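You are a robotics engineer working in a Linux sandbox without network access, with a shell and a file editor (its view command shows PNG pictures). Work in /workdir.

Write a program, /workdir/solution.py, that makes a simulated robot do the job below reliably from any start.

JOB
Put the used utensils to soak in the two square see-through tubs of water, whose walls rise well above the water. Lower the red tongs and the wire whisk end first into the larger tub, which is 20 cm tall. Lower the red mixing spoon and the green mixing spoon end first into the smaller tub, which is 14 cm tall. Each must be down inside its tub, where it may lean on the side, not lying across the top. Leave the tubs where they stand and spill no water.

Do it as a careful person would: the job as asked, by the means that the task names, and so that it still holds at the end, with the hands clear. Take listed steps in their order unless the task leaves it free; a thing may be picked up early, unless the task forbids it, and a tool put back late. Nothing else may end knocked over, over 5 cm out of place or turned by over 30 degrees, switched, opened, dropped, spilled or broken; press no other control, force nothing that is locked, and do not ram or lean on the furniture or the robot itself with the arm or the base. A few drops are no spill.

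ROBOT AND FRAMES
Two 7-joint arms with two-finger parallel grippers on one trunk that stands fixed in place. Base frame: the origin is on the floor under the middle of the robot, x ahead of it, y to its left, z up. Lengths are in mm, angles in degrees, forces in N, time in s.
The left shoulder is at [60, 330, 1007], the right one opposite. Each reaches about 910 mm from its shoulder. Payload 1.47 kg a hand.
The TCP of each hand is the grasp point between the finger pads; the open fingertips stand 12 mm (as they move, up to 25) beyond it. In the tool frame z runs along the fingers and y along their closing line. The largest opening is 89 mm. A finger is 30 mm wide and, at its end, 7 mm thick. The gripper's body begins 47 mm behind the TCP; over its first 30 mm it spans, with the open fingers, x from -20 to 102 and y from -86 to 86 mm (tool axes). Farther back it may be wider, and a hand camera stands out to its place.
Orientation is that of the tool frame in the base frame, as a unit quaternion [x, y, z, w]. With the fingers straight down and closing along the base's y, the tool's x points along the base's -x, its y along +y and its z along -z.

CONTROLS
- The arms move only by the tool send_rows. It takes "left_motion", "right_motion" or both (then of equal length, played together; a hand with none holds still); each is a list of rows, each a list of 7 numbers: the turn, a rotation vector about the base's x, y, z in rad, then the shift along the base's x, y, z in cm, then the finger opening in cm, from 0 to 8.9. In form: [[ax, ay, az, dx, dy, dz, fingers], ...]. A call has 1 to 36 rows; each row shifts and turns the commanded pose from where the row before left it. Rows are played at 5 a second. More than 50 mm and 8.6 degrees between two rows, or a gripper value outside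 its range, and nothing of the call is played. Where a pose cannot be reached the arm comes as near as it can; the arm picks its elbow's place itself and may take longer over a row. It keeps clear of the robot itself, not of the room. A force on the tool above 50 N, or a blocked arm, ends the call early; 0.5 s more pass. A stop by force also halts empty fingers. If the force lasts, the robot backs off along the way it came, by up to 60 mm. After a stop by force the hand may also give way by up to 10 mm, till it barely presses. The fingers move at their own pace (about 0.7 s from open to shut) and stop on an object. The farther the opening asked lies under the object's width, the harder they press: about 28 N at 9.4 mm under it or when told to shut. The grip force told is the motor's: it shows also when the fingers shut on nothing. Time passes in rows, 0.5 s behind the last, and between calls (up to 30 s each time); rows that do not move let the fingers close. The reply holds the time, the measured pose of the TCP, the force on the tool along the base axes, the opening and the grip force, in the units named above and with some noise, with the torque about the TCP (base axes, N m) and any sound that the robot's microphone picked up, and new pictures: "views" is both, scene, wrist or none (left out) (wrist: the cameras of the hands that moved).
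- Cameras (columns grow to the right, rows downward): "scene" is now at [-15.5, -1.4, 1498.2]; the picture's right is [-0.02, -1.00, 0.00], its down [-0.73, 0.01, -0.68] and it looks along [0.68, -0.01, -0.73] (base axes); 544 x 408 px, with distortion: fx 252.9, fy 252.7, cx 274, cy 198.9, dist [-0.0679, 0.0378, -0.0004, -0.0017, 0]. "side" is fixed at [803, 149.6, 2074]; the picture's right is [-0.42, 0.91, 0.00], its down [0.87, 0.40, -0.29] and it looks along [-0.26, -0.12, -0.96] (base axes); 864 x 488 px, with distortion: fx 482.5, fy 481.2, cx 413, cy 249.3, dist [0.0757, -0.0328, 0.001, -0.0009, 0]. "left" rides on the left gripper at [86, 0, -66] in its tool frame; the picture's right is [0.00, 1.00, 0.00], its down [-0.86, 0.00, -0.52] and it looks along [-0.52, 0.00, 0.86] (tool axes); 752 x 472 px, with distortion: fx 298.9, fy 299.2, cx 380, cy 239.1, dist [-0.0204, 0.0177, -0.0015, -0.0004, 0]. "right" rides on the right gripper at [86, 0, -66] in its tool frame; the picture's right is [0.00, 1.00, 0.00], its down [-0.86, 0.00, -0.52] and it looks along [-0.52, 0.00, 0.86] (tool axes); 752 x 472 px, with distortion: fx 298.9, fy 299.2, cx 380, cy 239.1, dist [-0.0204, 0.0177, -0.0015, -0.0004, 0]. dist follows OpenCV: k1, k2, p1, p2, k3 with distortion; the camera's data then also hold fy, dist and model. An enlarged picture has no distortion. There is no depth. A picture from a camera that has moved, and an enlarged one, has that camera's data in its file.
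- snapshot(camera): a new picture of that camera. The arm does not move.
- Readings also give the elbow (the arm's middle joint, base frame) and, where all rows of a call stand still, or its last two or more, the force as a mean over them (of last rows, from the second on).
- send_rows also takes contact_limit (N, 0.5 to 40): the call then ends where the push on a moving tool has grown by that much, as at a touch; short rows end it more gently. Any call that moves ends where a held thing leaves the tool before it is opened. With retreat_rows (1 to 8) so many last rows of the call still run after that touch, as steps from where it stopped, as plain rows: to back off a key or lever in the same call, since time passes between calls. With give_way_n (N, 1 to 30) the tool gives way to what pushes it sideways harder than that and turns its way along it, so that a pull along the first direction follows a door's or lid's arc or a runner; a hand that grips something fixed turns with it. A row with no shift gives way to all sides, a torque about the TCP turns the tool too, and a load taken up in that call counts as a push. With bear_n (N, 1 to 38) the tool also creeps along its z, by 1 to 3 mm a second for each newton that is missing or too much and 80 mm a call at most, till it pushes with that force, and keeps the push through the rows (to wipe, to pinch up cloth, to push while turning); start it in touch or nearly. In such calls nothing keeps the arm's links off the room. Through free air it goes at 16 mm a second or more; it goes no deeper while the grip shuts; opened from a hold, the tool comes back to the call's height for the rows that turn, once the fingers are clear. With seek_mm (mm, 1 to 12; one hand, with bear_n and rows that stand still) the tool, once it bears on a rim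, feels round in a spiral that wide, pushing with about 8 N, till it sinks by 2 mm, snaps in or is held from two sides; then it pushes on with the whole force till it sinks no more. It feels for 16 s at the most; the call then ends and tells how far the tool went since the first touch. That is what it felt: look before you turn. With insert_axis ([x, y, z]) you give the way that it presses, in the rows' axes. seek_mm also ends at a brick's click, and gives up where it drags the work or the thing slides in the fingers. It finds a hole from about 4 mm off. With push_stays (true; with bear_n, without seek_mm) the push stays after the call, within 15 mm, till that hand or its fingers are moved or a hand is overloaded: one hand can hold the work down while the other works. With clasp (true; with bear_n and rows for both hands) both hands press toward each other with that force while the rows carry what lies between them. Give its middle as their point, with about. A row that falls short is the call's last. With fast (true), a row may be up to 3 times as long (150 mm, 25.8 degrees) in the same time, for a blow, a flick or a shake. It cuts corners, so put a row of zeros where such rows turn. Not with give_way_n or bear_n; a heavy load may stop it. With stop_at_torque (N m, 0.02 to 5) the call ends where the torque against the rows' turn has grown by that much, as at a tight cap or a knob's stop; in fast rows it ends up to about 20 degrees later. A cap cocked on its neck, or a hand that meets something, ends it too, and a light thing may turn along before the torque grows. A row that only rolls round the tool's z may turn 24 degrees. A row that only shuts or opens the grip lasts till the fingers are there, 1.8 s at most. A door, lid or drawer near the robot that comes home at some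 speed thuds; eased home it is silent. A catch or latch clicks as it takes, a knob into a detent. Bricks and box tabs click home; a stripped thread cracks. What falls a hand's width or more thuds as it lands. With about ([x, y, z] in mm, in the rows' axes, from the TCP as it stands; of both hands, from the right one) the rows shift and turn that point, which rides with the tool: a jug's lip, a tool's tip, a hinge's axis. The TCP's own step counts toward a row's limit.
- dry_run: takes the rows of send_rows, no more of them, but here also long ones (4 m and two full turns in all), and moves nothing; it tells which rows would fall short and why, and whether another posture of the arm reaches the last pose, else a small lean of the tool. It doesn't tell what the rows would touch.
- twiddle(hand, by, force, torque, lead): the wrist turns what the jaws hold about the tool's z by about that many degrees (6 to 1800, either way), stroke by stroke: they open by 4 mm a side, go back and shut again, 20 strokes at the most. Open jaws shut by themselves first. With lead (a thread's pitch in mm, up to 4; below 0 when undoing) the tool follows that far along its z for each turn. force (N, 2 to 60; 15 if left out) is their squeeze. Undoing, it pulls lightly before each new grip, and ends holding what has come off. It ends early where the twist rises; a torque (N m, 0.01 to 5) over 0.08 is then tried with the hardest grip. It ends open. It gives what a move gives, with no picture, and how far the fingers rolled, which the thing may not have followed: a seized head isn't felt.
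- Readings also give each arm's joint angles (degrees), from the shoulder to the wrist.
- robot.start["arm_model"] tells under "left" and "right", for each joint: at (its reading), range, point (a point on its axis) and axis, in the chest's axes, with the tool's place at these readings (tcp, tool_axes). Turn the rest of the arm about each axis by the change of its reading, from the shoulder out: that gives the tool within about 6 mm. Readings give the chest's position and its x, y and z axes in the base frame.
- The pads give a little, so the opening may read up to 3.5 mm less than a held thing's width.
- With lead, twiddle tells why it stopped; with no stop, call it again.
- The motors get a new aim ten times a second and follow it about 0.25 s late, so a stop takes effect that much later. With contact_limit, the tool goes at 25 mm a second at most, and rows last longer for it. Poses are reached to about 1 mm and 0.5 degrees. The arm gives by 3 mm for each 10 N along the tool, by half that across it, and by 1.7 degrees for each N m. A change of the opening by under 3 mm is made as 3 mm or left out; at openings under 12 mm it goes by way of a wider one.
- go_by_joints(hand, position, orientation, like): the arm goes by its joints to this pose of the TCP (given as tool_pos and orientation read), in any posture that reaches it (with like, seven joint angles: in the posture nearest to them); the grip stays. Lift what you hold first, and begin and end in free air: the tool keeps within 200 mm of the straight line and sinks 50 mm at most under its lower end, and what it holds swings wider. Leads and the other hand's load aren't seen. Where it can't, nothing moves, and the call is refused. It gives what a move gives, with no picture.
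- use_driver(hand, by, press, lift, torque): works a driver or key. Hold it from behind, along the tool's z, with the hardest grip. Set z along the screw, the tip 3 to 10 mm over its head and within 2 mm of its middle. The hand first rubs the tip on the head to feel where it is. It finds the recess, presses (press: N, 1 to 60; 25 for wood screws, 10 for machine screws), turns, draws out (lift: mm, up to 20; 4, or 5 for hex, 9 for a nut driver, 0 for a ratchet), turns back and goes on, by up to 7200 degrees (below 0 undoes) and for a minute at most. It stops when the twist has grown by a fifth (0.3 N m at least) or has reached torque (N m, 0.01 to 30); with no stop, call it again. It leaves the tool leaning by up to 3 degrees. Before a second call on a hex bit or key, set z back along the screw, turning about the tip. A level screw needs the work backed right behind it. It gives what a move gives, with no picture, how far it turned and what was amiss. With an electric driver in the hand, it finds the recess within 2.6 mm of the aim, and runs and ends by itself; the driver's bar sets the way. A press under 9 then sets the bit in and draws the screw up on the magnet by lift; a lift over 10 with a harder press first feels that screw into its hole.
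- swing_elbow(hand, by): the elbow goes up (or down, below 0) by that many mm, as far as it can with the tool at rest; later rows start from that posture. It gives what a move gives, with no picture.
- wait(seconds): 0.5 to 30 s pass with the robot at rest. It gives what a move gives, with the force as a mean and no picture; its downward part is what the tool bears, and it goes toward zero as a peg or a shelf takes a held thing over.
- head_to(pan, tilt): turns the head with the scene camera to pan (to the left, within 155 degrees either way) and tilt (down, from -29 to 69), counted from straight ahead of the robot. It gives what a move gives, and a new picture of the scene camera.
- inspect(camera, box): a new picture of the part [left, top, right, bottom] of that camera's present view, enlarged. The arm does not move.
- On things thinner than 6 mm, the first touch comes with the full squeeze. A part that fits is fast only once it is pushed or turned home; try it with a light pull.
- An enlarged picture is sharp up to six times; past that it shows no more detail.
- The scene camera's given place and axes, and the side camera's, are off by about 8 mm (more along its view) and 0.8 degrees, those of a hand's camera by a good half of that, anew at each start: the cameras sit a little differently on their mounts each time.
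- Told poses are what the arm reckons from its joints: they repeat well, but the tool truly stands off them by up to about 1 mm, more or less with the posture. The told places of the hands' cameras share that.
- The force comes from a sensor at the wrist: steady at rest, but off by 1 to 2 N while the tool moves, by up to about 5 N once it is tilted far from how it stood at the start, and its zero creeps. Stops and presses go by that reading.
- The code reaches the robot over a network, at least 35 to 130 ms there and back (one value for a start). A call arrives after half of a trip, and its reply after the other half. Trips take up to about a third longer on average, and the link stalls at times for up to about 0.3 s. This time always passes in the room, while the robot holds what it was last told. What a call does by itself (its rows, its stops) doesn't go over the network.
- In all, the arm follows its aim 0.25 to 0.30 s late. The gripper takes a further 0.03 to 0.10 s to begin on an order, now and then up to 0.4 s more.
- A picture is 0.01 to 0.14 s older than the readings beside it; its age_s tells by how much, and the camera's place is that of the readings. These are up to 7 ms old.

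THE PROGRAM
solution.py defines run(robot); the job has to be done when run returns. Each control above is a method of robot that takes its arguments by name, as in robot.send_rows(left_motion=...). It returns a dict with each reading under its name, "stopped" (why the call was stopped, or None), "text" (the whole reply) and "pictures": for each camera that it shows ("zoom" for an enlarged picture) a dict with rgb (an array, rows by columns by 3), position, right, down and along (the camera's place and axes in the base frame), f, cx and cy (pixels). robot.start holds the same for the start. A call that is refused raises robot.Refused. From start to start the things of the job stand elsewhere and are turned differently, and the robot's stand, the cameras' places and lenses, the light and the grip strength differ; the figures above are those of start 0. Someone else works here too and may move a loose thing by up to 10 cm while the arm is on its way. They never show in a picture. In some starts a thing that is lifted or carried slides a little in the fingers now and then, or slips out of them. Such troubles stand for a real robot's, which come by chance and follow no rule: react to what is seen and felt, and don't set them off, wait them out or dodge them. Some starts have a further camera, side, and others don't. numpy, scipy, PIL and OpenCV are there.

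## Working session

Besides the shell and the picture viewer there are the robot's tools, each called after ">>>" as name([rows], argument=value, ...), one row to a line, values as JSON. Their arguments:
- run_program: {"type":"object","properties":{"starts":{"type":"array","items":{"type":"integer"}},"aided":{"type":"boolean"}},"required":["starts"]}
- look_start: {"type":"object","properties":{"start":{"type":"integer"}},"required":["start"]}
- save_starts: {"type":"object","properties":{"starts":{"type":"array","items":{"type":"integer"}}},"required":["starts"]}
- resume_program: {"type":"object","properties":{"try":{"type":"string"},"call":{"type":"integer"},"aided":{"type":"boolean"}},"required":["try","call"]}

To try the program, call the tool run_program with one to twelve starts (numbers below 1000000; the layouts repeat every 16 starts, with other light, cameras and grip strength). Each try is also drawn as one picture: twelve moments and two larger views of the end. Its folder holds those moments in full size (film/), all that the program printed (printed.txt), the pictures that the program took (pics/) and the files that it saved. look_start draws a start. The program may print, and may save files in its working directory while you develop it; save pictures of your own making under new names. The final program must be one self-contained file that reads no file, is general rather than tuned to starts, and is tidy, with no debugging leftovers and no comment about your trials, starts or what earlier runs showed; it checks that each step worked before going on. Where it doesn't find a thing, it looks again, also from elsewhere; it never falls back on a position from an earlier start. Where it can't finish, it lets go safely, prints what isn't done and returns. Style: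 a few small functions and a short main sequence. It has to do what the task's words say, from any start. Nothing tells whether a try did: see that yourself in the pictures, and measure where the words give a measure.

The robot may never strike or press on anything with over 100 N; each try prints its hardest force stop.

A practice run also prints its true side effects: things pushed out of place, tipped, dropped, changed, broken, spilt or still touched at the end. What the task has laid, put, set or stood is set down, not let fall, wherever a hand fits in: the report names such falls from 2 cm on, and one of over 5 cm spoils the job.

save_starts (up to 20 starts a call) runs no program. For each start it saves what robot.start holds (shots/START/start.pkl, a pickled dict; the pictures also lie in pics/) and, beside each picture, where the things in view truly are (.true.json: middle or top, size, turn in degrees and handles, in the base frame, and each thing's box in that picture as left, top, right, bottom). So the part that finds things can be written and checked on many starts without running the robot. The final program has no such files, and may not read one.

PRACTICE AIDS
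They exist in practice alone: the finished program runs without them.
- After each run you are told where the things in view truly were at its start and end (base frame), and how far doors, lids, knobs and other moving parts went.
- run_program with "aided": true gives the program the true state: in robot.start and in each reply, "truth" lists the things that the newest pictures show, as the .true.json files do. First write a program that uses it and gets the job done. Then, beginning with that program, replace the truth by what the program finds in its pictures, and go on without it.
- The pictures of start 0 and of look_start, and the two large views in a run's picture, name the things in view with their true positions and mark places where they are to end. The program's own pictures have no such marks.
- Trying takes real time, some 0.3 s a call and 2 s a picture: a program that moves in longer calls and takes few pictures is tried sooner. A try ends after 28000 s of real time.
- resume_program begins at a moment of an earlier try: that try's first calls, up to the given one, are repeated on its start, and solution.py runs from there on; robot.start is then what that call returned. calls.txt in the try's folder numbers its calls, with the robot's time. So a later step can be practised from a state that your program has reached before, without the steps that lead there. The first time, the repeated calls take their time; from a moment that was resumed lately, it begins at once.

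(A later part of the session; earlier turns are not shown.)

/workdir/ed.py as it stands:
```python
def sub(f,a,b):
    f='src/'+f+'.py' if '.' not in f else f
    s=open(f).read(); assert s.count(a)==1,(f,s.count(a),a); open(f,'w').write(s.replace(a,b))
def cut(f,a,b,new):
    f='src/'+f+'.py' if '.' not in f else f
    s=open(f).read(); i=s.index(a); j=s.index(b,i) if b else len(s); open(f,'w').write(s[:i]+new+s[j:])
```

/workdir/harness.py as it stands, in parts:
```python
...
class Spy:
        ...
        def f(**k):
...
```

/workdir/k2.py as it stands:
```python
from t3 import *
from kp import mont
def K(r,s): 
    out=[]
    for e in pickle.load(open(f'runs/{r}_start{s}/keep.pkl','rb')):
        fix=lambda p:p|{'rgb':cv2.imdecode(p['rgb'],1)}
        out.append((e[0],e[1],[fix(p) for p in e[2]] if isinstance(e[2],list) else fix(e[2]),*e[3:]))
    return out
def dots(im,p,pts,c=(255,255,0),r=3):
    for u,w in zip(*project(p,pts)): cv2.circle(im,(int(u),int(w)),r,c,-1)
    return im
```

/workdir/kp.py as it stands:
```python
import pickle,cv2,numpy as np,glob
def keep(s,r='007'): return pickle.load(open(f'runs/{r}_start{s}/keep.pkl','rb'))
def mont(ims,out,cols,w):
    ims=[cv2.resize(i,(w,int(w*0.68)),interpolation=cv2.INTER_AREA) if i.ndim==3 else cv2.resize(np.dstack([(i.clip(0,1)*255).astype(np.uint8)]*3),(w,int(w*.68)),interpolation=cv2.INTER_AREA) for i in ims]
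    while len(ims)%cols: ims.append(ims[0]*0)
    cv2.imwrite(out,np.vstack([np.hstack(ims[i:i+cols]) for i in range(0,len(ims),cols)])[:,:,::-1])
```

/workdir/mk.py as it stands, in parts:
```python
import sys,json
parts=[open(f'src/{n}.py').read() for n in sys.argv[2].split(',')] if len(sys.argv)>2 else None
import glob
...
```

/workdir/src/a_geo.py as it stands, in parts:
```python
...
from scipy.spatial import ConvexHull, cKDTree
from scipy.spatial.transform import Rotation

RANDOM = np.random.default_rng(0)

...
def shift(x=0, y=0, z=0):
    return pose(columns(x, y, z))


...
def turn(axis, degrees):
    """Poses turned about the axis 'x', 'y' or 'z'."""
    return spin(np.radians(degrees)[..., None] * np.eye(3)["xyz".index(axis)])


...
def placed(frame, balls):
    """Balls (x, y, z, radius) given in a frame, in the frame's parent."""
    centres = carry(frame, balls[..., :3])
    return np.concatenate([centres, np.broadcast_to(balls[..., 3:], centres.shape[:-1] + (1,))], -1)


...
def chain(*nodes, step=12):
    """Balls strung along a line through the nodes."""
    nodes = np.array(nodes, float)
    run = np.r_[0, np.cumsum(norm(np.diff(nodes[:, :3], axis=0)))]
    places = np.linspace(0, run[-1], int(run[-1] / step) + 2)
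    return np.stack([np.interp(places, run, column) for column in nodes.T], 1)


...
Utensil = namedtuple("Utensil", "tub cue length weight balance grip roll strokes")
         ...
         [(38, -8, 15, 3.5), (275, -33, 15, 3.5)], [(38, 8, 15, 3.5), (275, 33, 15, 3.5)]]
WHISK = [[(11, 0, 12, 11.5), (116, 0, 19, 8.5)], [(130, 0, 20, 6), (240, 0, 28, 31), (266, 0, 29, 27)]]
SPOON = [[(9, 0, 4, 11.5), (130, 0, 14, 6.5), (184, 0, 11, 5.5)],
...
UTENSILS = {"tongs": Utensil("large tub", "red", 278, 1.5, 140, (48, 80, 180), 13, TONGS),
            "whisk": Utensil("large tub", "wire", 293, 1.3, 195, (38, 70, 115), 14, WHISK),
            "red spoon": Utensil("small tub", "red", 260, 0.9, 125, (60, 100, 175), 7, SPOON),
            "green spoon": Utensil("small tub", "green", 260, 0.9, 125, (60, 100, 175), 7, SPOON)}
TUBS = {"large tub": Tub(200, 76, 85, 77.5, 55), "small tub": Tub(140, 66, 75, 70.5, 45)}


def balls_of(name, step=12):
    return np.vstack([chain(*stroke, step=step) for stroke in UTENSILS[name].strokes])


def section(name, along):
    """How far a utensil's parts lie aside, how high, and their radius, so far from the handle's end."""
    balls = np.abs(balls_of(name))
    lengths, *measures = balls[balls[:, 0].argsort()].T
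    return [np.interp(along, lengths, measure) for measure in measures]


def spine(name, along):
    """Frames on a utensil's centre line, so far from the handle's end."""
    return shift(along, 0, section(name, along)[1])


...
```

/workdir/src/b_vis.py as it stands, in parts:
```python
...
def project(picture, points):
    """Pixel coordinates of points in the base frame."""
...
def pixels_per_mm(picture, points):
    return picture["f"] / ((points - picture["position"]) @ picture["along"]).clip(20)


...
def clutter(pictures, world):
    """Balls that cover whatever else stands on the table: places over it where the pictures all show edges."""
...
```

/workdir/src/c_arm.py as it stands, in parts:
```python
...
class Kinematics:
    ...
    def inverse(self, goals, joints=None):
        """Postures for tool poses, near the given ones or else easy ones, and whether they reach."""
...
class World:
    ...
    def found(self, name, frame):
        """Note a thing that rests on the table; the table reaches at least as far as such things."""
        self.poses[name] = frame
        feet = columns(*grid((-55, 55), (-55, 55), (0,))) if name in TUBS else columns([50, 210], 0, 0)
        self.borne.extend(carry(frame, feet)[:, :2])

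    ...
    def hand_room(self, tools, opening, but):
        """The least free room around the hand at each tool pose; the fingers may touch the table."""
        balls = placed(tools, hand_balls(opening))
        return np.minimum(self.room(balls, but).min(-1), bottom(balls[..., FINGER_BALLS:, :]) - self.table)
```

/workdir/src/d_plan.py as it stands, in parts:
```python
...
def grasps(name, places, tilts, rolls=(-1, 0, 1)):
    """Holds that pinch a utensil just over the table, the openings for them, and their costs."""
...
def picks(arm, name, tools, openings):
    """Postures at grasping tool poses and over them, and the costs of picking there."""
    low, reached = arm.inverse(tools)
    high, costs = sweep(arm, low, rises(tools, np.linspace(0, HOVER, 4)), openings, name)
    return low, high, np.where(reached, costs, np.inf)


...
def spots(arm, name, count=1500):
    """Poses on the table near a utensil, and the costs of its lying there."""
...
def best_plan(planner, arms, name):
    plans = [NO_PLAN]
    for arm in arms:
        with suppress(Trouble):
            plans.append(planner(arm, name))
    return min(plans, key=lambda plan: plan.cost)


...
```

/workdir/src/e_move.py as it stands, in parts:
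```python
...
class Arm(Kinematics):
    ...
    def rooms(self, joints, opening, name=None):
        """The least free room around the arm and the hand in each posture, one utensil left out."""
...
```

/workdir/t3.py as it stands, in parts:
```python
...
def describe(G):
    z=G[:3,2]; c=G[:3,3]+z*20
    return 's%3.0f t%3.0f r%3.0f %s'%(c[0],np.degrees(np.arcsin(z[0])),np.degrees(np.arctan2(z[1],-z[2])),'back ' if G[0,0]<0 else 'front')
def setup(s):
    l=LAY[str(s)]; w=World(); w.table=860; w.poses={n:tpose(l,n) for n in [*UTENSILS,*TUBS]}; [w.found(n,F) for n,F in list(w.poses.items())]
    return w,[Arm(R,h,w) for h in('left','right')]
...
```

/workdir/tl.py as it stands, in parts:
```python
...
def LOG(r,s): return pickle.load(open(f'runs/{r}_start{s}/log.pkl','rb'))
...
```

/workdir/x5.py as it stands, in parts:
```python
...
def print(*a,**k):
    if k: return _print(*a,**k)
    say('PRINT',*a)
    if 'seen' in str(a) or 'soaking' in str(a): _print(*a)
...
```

View /workdir/my/a.png

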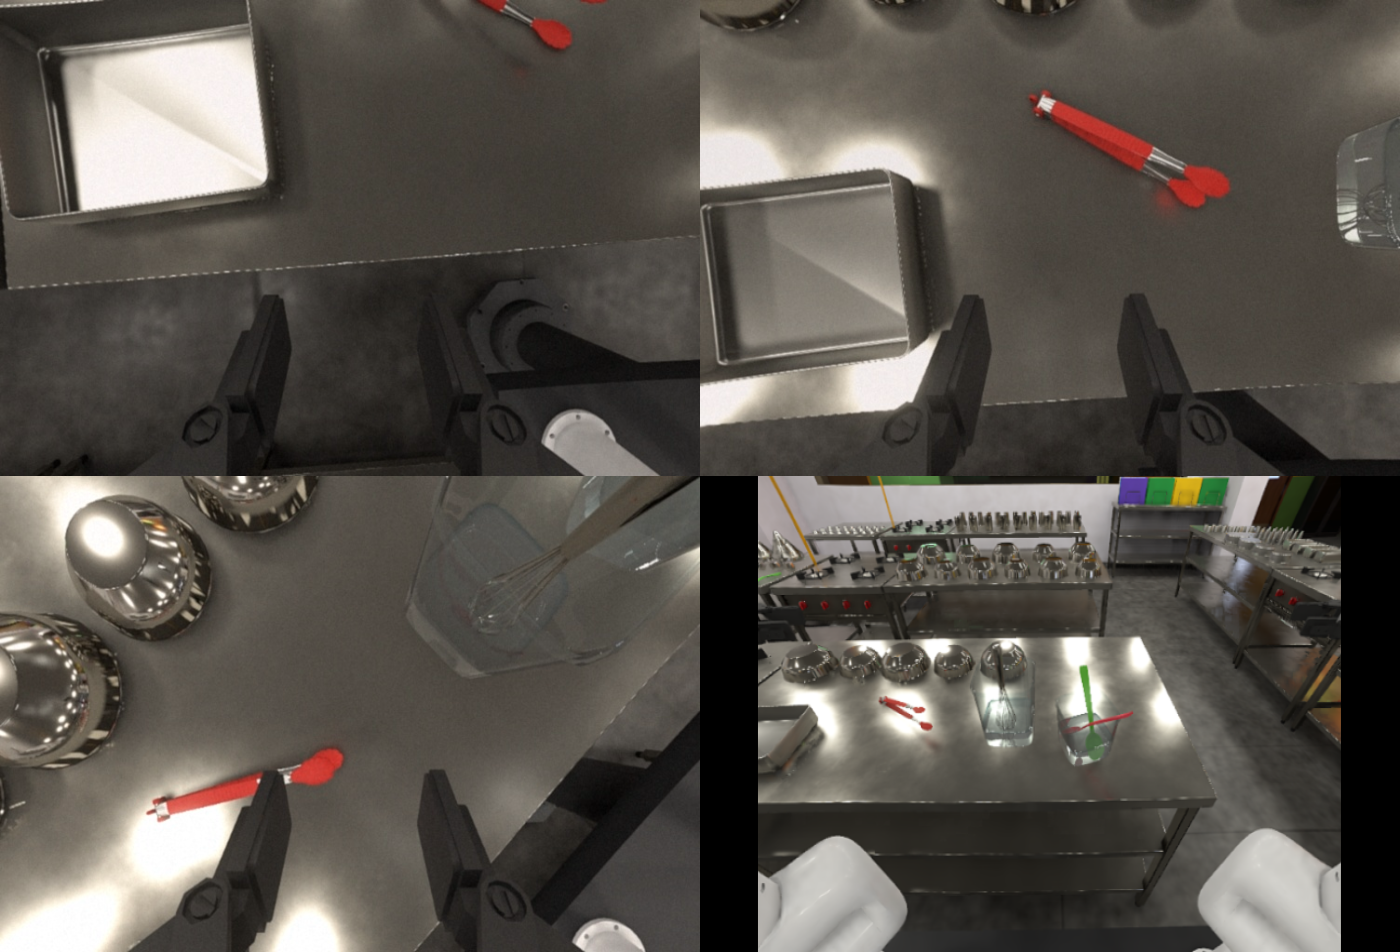

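```bash
cd /workdir && for s in 102 103 104; do echo == $s; grep -v '^#' runs/014_start$s/dbg.txt | grep -n "" | sed -n '/no way\|small tub/,$p' | cut -c1-120 | sed -n 1,1p; done; grep -v '^#' runs/014_start102/dbg.txt | sed -n 18,36p | cut -c1-120;  echo; grep -v '^#' runs/014_start103/dbg.txt | tail -32 | cut -c1-120; echo; grep -v '^#' runs/014_start104/dbg.txt | grep -A12 -B6 "row 16" | cut -c1-120
cat > t30.py <<'E'
from k2 import *
ims=[]
for s in (102,103,104):
    fs=sorted(glob.glob(f'runs/014_start{s}/film/*.png')); ims.append(cv2.imread(fs[-1])[:,:,::-1])
    ps=sorted(glob.glob(f'runs/014_start{s}/pics/*.png')); print(len(ps),ps[-3:])
    if s==102: ps=[p for p in ps if 'left' in p]; ims.append(cv2.imread(ps[22])[:,:,::-1])
    else: ims.append(cv2.imread(ps[-2 if s==104 else -1])[:,:,::-1])
mont(ims,'my/a.png',2,700)
E
python3 t30.py
```

```text
== 102
6:    LOCATE small tub 7 score 0.48 shown 1.00 err 8 -1 -0
== 103
6:    LOCATE small tub 7 score 0.44 shown 1.00 err 2 8 -0
== 104
6:    LOCATE small tub 7 score 0.53 shown 1.00 err 5 -12 0
    LOCATE large tub 1 score 0.78 shown 1.00 err -0 -3 -0
    PLAN tongs right tub 1.3 s49 t25 r0 back
    PICKED tongs w 15.7 table 860.2
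    HOLD tongs swing 0 slide -0 S [35. 46.] w 15.7
    DOWN +5 
    SOAKING tongs True [ 9. 26.]
    LOCATE whisk 1 score 0.91 shown 1.00 err 0 2 -0
    LOCATE large tub 1 score 0.69 shown 1.00 err -0 -2 -0
    PLAN whisk left tub 3.1 s54 t15 r-14 front
    PRINT the handle of the whisk is not where it was
    SOAKING whisk False [-15.   9.]
    LOCATE whisk 1 score 0.88 shown 1.00 err 54 -12 -5
    LOCATE large tub 1 score 0.72 shown 1.00 err 1 -0 -0
    PRINT there is no way to do it
    LOCATE whisk 1 score 0.93 shown 1.00 err 55 -13 -5
    LOCATE large tub 1 score 0.72 shown 1.00 err 1 -0 -0
    PRINT there is no way to do it
    LOCATE whisk 1 score 0.92 shown 1.00 err 55 -12 -5
    LOCATE large tub 1 score 0.71 shown 1.00 err 0 -1 -0

    PLAN whisk left tub 2.6 s39 t5 r0 back
    PICKED whisk w 23.6 table 860.5
    HOLD whisk swing -2 slide 0 S [46. 56.] w 23.6
    DOWN +5 
    SOAKING whisk True [40. 75.]
    LOCATE red spoon 1 score 0.84 shown 1.00 err 3 7 -1
    LOCATE green spoon 1 score 0.83 shown 1.00 err 7 4 -0
    LOCATE small tub 1 score 0.79 shown 1.00 err 0 8 -0
    PLAN red spoon right tub 0.8 s70 t15 r0 front
    PICKED red spoon w 20.4 table 860.2
    HOLD red spoon swing 6 slide 0 S [24. 52.] w 20.0
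    LOWERING red spoon lean 14 turn 18 tool [ 552. -126. 1054.] 0
    HOLD red spoon swing 10 slide 0 S [16. 46.] w 19.6
    DOWN -9 
    SOAKING red spoon True [56. 48.]
    LOCATE green spoon 1 score 0.83 shown 1.00 err 8 2 -0
    LOCATE small tub 1 score 0.54 shown 1.00 err 4 6 -1
    LOCATE small tub 7 score 0.43 shown 1.00 err 9 15 -14
    LOCATE small tub 1 score 0.50 shown 1.00 err -1 8 -0
    LOCATE small tub 7 score 0.28 shown 1.00 err -94 86 3
    LOCATE small tub 1 score 0.40 shown 0.72 err -0 3 -2
    LOCATE small tub 7 score 0.14 shown 1.00 err -323 158 35
    LOCATE small tub 1 score 0.27 shown 1.00 err -412 182 -41
    LOCATE small tub 7 score 0.38 shown 1.00 err 6 16 -11
    LOCATE small tub 1 score 0.53 shown 1.00 err 2 7 -1
    LOCATE small tub 7 score 0.13 shown 1.00 err -341 -145 -7
    LOCATE small tub 1 score 0.21 shown 1.00 err -331 -104 2
    LOCATE small tub 7 score 0.16 shown 0.99 err -340 553 -0
    LOCATE small tub 1 score 0.14 shown 1.00 err -339 438 2
    PRINT no small tub to be seen on the table
    PRINT Not seen in their tubs: green spoon
    CPU 133 wall 1253

    SOAKING whisk True [68. 62.]
    LOCATE red spoon 1 score 0.84 shown 1.00 err 2 1 -1
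    LOCATE green spoon 1 score 0.82 shown 1.00 err 0 1 -0
    LOCATE small tub 1 score 0.83 shown 1.00 err -0 3 -0
    PLAN red spoon right tub 0.9 s65 t40 r0 front
    PICKED red spoon w 20.8 table 860.8
    PRINT the right hand did not get there: stopped in row 16 (right hand): the held thing left the tool; the commanded 
    SOAKING red spoon False [-15.  -7.]
    LOCATE red spoon 1 score 0.84 shown 1.00 err 11 -77 33
    LOCATE green spoon 1 score 0.57 shown 1.00 err -1 1 -1
    LOCATE small tub 1 score 0.83 shown 1.00 err 1 3 0
    PRINT there is no way to do it
    LOCATE red spoon 1 score 0.84 shown 1.00 err 10 -76 32
    LOCATE green spoon 1 score 0.59 shown 1.00 err 0 -0 -1
    LOCATE small tub 1 score 0.83 shown 1.00 err 3 2 0
    PRINT there is no way to do it
    LOCATE red spoon 1 score 0.85 shown 1.00 err 11 -77 33
    LOCATE green spoon 1 score 0.56 shown 0.96 err 2 1 -0
    LOCATE small tub 1 score 0.82 shown 0.98 err 0 3 -0
92 ['runs/014_start102/pics/296_zoom.png', 'runs/014_start102/pics/304_zoom.png', 'runs/014_start102/pics/305_zoom.png']
115 ['runs/014_start103/pics/349_right.png', 'runs/014_start103/pics/351_right.png', 'runs/014_start103/pics/355_left.png']
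116 ['runs/014_start104/pics/366_right.png', 'runs/014_start104/pics/368_right.png', 'runs/014_start104/pics/371_right.png']
```

View /workdir/my/a.png

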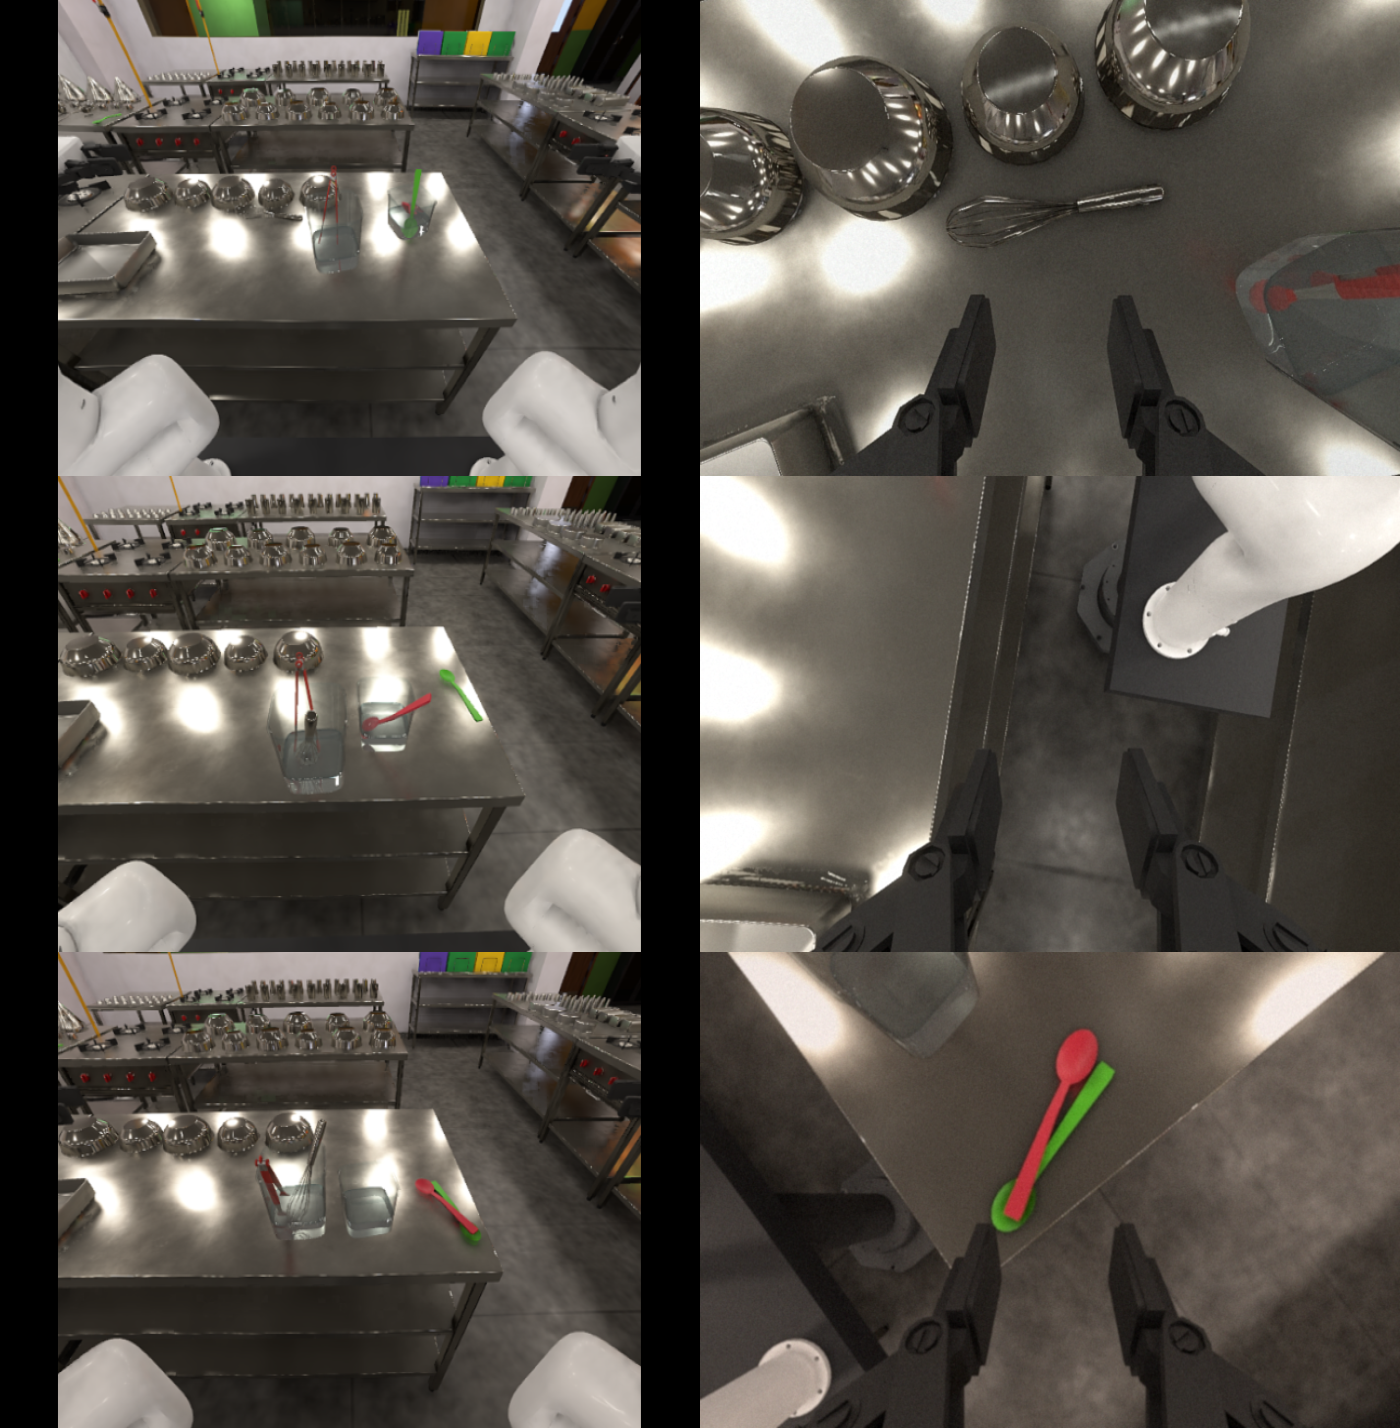

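```bash
cd /workdir && cat tl.py; cat > t31.py <<'E'
from k2 import *
from tl import LOG
def final(r,s):
    L=LOG(r,s); out={}
    for n,k,rep,p in L:
        for t in rep.get('truth',[]): out[(t['name'],t['size'][2] if 'tub' in t['name'] else round(t['centre'][1]/1e9))]=t
    return out
for s in (102,104):
    for k,t in final('014',s).items(): print(s,t)
E
python3 t31.py 2>&1 | cut -c1-200; cat t21.py
```

```text
# truth of utensils relative to the tool while held, and jumps of things
from t3 import *
def LOG(r,s): return pickle.load(open(f'runs/{r}_start{s}/log.pkl','rb'))
if __name__=='__main__':
  for s in sys.argv[2:]:
    print('==',s); last={}
    for i,(n,k,r,p) in enumerate(LOG(sys.argv[1],s)):
        for t in r.get('truth',[]):
            if t['name'] in('tongs','whisk','clear tub'):
                key=t['name']+str(t['size'][2] if 'tub' in t['name'] else ''); c=np.array(t['centre'])
                if key in last and norm(c-last[key][1])>6 and c[2]<900+99*('tub' in key) and last[key][1][2]<900+99*('tub' in key): print(key,'#%d..%d'%(last[key][0],i+1),c-last[key][1],end=' | ')
                last[key]=(i+1,c)
    print()
102 {'name': 'tongs', 'centre': [705.0, 56.0, 1000.0], 'size': [269.0, 45.0, 30.0], 'yaw': 154.0, 'tilt': 77, 'foot_top_z': [863.0, 1136.0], 'handles': [[712.0, 67.0, 1032.0]]}
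102 {'name': 'whisk', 'centre': [860.0, 350.0, 888.0], 'size': [292.0, 64.0, 55.0], 'yaw': 83.0, 'tilt': 0, 'foot_top_z': [860.0, 915.0]}
102 {'name': 'mixing spoon', 'centre': [826.0, -250.0, 955.0], 'size': [260.0, 45.0, 17.0], 'yaw': 165.0, 'tilt': 45, 'foot_top_z': [856.0, 1054.0]}
102 {'name': 'clear tub', 'centre': [650.0, 56.0, 960.0], 'size': [170.0, 170.0, 200.0], 'yaw': -79.0, 'tilt': 0, 'foot_top_z': [860.0, 1060.0]}
102 {'name': 'clear tub', 'centre': [802.0, -230.0, 930.0], 'size': [150.0, 150.0, 140.0], 'yaw': -158.0, 'tilt': 0, 'foot_top_z': [860.0, 1000.0]}
102 {'name': 'steel bowl', 'centre': [1015.0, 567.0, 900.0], 'size': [200.0, 200.0, 81.0], 'yaw': -93.0, 'tilt': 180, 'foot_top_z': [860.0, 941.0]}
Traceback (most recent call last):
  File "/workdir/t31.py", line 9, in <module>
    for k,t in final('014',s).items(): print(s,t)
               ~~~~~^^^^^^^^^
  File "/workdir/t31.py", line 6, in final
    for t in rep.get('truth',[]): out[(t['name'],t['size'][2] if 'tub' in t['name'] else round(t['centre'][1]/1e9))]=t
                                                 ~~~~~~~~~^^^
IndexError: list index out of range
from t20 import *
for k in eval(sys.argv[1]):
    w,arms,name=case(k); u=UTENSILS[name]; o=[]
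    for arm in arms:
        holds, op, c = grasps(name, np.linspace(*u.grip[::2], 12), np.arange(-45,46,7.5)); T=w.poses[name]@holds
        low,reached=arm.inverse(T); hr=w.hand_room(T,op,[name,arm.side]); ar=arm.rooms(low,op,name); pc=picks(arm,name,T,op)[2]
        p=best_plan(plan_slide,[arm],name)
        o.append('reach %d hand %d both %d arm %d pick %d spots %d cost %.1f %s'%(reached.sum(),(hr>9).sum(),(reached&(hr>9)).sum(),(reached&(ar>9)).sum(),np.isfinite(pc).sum(),len(spots(arm,name)[0]),p.cost,describe(p.hold) if p.arm else ''))
    print(k,name[:5],*o,sep=' | ',flush=True)
```

```bash
cd /workdir && cat t20.py; cat > t31.py <<'E'
from k2 import *
def rebuilt(r,s):
    w,arms=setup(s%16); P=K(r,s)[0][2]
    w.solids['clutter']=clutter(P,w); return w,arms
def at(name,x,y,a): return shift(x,y,860)@turn('z',a)@shift(-UTENSILS[name].length/2)
def why(w,arms,name):
    u=UTENSILS[name]
    for arm in arms:
        holds, op, c = grasps(name, np.linspace(*u.grip[::2], 12), np.arange(-45,46,7.5)); T=w.poses[name]@holds
        low,reached=arm.inverse(T); hr=w.hand_room(T,op,[name,arm.side]); ar=arm.rooms(low,op,name); pc=picks(arm,name,T,op)[2]
        p=best_plan(plan_slide,[arm],name); q=best_plan(plan_soak,[arm],name)
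        print(name,arm.side,'reach %d hand %d (max %.0f) both %d arm %d pick %d spots %d cost %.1f %s soak %.1f'%(reached.sum(),(hr>9).sum(),hr.max(),(reached&(hr>9)).sum(),(reached&(ar>9)).sum(),np.isfinite(pc).sum(),len(spots(arm,name)[0]),p.cost,describe(p.hold) if p.arm else '',q.cost))
def draw_world(w,out):
    im=np.full((1000,1600,3),255,np.uint8)
    def d(B,c):
        for x,y,z,r in B: cv2.circle(im,(int(900-y),int(1200-x)),int(r),c,1)
    d(w.solids['clutter'],(0,0,0))
    for n,F in w.poses.items():
        if n in UTENSILS: d(placed(F,balls_of(n)),(0,0,255))
        else: d([[*F[:3,3],TUBS[n].rim]],(255,0,0))
    cv2.imwrite(out,im)
if __name__=='__main__':
    w,arms=rebuilt('014',102); w.found('whisk',at('whisk',860,350,83)); w.poses.pop('tongs'); why(w,arms,'whisk'); draw_world(w,'my/a.png')
    w,arms=rebuilt('014',104); w.found('red spoon',at('red spoon',677,-293,29)); why(w,arms,'red spoon'); why(w,arms,'green spoon')
E
python3 t31.py
```

```text
from t3 import *
def intub(w,name):
    F=w.poses[UTENSILS[name].tub]@leanings(name,10,[0,90]); c=w.room(placed(F,balls_of(name)),[name]+list(TUBS)).min(1)
    w.poses[name]=F[G.choice(np.flatnonzero(c>=min(0,c.max())))]
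def case(k):
    global G
    G=np.random.default_rng(k); s=k%16; w,arms=setup(s); i=G.integers(4); names=list(UTENSILS); name=names[i]
    w.solids['clutter']=np.vstack([chain((990,y,870,70),(990,y+1,880,70)) for y in range(100,900,170)])
    for n in names[:i]: intub(w,n)
    while 1:
        a=(w.poses[name]@head_of(name))[:3,3]; b=w.poses[UTENSILS[name].tub][:3,3]; p=a+(b-a)*G.uniform(0,.8)+G.normal(0,30,3); p[2]=860
        F=pose(p)@turn('z',G.uniform(0,360))@shift(-UTENSILS[name].length*G.uniform(.6,1)); B=placed(F,balls_of(name))
        c=carry(F,np.array([[UTENSILS[name].balance-30,0,0],[UTENSILS[name].balance+30,0,0]]))
        if w.room(B,[name]).min()>0 and c[:,0].min()>430 and c[:,1].min()>-500 and all(norm(B[:,:2]-w.poses[t][:2,3]).min()>70 for t in TUBS): break
    w.found(name,F); return w,arms,name
if __name__=='__main__':
  for k in eval(sys.argv[1]):
    w,arms,name=case(k); F=w.poses[name]; t0=time.time()
    try: p=choose_plan(arms,[name],3); o='%s %.1f'%('tub' if p.to_tub else 'slide',p.cost); c=p.cost
    except Trouble: o='NONE'; c=99
    print(k,name[:5],o,*((middle_of(name,F)[:2],'yaw %.0f'%np.degrees(np.arctan2(F[1,0],F[0,0])),'room %.0f/%.0f'%tuple(w.room(placed(F,balls_of(name))[sl],[name]).min() for sl in (slice(0,10),slice(None)))) if c>5 else ()),flush=True)
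whisk left reach 0 hand 198 (max 28) both 0 arm 0 pick 0 spots 125 cost inf  soak inf
whisk right reach 0 hand 198 (max 28) both 0 arm 0 pick 0 spots 125 cost inf  soak inf
red spoon left reach 0 hand 0 (max 5) both 0 arm 0 pick 0 spots 30 cost inf  soak inf
red spoon right reach 690 hand 0 (max 5) both 0 arm 0 pick 0 spots 26 cost inf  soak inf
green spoon left reach 0 hand 0 (max 1) both 0 arm 0 pick 0 spots 13 cost inf  soak inf
green spoon right reach 659 hand 0 (max 1) both 0 arm 0 pick 0 spots 13 cost inf  soak inf
```

View /workdir/my/a.png

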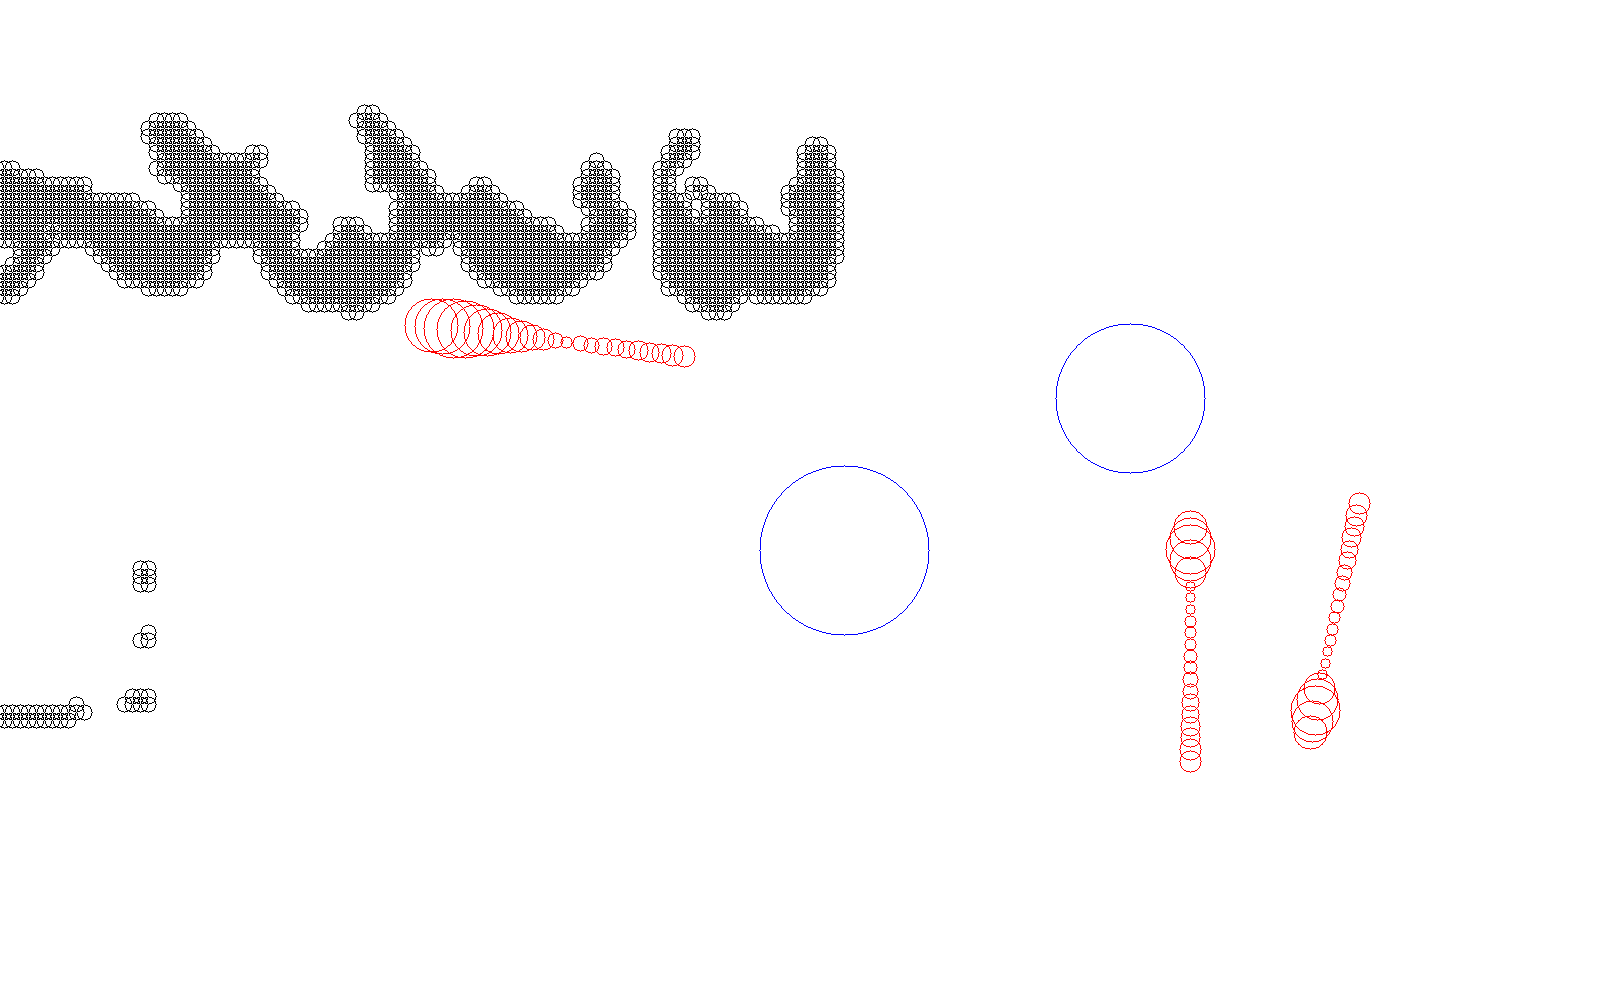

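```bash
cd /workdir && cp -r src src_v3 && cat > t32.py <<'E'
from k2 import *
from tl import LOG
print([t for n,k,rep,p in LOG('014',101) for t in rep.get('truth',[]) if t['name']=='tongs'][-1])
import json
ims=[]; c=np.array([727,513,897.])
def load(f):
    j=json.load(open(f[:-4]+'.json')); return j
fs=sorted(glob.glob('runs/014_start101/pics/*left.png')); print([f[-12:] for f in fs])
ks=K('014',101); sv=[e for e in ks if e[0]=='survey']
S=[[(7,0,12,7),(18,0,13,9)],[(42,0,6,10),(178,0,5,11)],[(42,0,24,10),(178,0,52,11)],[(242,0,4,14),(263,0,4,15)],[(242,0,66,14),(263,0,70,15)]]
B=np.vstack([chain(*s) for s in S])
def sc(v,P):
    F=shift(*v[:2],860)@turn('z',v[2])@shift(-139); return F
for p in [sv[1][2][1],sv[1][2][2],sv[2][2][1],sv[2][2][2]]:
    F=sc((727,513,float(sys.argv[1])),None); u,v=project(p,c); h=int(190*pixels_per_mm(p,c)); z=700/(2*h)
    im=cv2.warpAffine(p['rgb'],np.array([[z,0,350-z*u],[0,z,238-z*v]]),(700,476),flags=cv2.INTER_CUBIC)
    for b in placed(F,B):
        a,b_=project(p,b[:3]); cv2.circle(im,(int(350+z*(a-u)),int(238+z*(b_-v))),int(b[3]*z*pixels_per_mm(p,b[:3])),(255,255,0),1)
    ims.append(im)
mont(ims,'my/a.png',2,700)
E
python3 - <<'E'
import json
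print(json.load(open('/workdir/layouts.json'))['5'])
E
python3 t32.py -120
```

```text
{'green': [728.0, -321.0, 92.0], 'red': [508.0, -246.0, 0.0], 'tongs': [671.0, 261.0, 177.0], 'whisk': [607.0, 464.0, -81.0], 'large': [654.0, 131.0, 179.0], 'small': [582.0, -102.0, 110.0]}
{'name': 'tongs', 'centre': [727.0, 513.0, 897.0], 'size': [269.0, 45.0, 30.0], 'yaw': -122.0, 'tilt': 90, 'foot_top_z': [860.0, 934.0], 'handles': [[743.0, 538.0, 879.0]]}
['000_left.png', '007_left.png', '009_left.png', '012_left.png', '014_left.png', '029_left.png', '037_left.png', '039_left.png', '050_left.png', '052_left.png', '055_left.png', '068_left.png', '080_left.png', '082_left.png', '084_left.png', '097_left.png', '121_left.png', '126_left.png', '139_left.png', '152_left.png', '155_left.png', '172_left.png', '186_left.png', '188_left.png', '191_left.png', '193_left.png', '195_left.png', '205_left.png', '208_left.png', '210_left.png', '212_left.png', '214_left.png', '216_left.png', '218_left.png', '229_left.png', '231_left.png', '233_left.png', '255_left.png']
```

View /workdir/my/a.png

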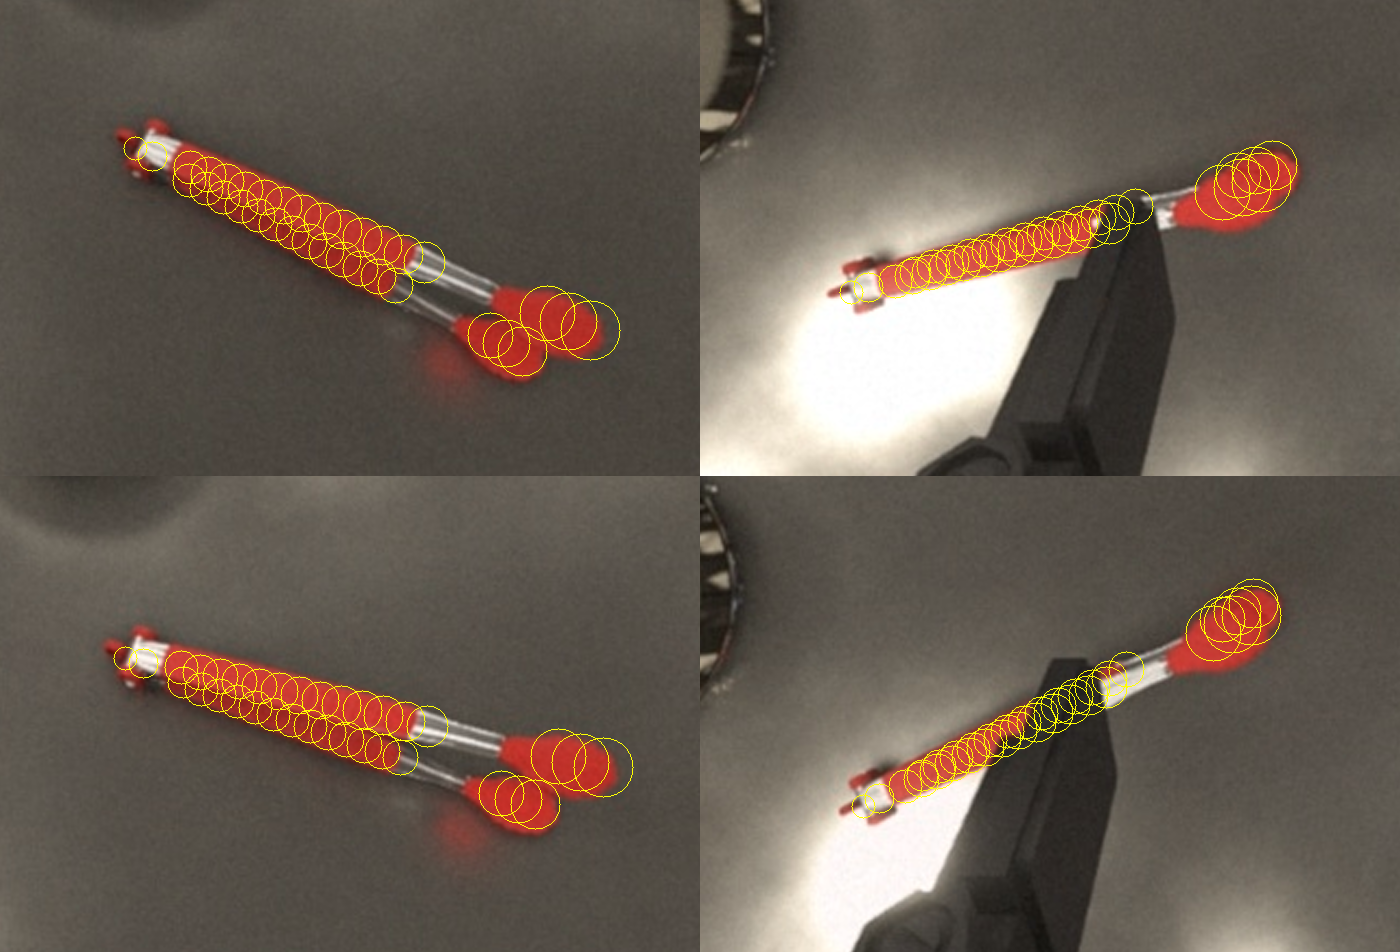

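```bash
cd /workdir && cat ed.py; cat > e30.py <<'E'
from ed import *
A,B,C,D,E,F=[f'src/{n}.py' for n in 'a_geo b_vis c_arm d_plan e_move f_job'.split()]
# --- shapes
sub(A,'''from scipy.spatial.transform import Rotation
''','''from scipy.spatial.transform import Rotation
from scipy.special import softmax
''')
sub(A,'''WHISK = [[''','''TONGS_ON_SIDE = [[(7, 0, 14, 5), (22, 0, 15, 7)],
                 [(46, 0, 8, 10), (174, 0, 5, 11)], [(238, 0, 4, 11), (263, 0, 4, 15)],
                 [(46, 0, 27, 10), (174, 0, 53, 11)], [(238, 0, 64, 11), (263, 0, 69, 15)]]
WHISK = [[''')
sub(A,'''            "whisk": Utensil(''','''            "tipped tongs": Utensil("large tub", "red", 278, 1.5, 140, (52, 80, 120), 13, TONGS_ON_SIDE),
            "whisk": Utensil(''')
sub(A,'''TUBS = {"large''','''JOB = {"large tub": ("tongs", "whisk"), "small tub": ("red spoon", "green spoon")}
TUBS = {"large''')
sub(A,'''def balls_of(''','''def guises(name):
    """The names of a thing for each way in which it can lie."""
    return ("tongs", "tipped tongs") if "tongs" in name else (name,)


def balls_of(''')
cut(A,'''    balls = np.abs(balls_of(name))''','''

def spine''','''    balls = np.abs(balls_of(name, step=3))
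    weights = softmax(-((np.asarray(along)[..., None] - balls[:, 0]) / 4) ** 2, axis=-1)
    return np.moveaxis(weights @ balls[:, 1:], -1, 0)
''')
E
grep -n "def cut" -A8 ed.py
```

```text
def sub(f,a,b):
    f='src/'+f+'.py' if '.' not in f else f
    s=open(f).read(); assert s.count(a)==1,(f,s.count(a),a); open(f,'w').write(s.replace(a,b))
def cut(f,a,b,new):
    f='src/'+f+'.py' if '.' not in f else f
    s=open(f).read(); i=s.index(a); j=s.index(b,i) if b else len(s); open(f,'w').write(s[:i]+new+s[j:])
4:def cut(f,a,b,new):
5-    f='src/'+f+'.py' if '.' not in f else f
6-    s=open(f).read(); i=s.index(a); j=s.index(b,i) if b else len(s); open(f,'w').write(s[:i]+new+s[j:])
```

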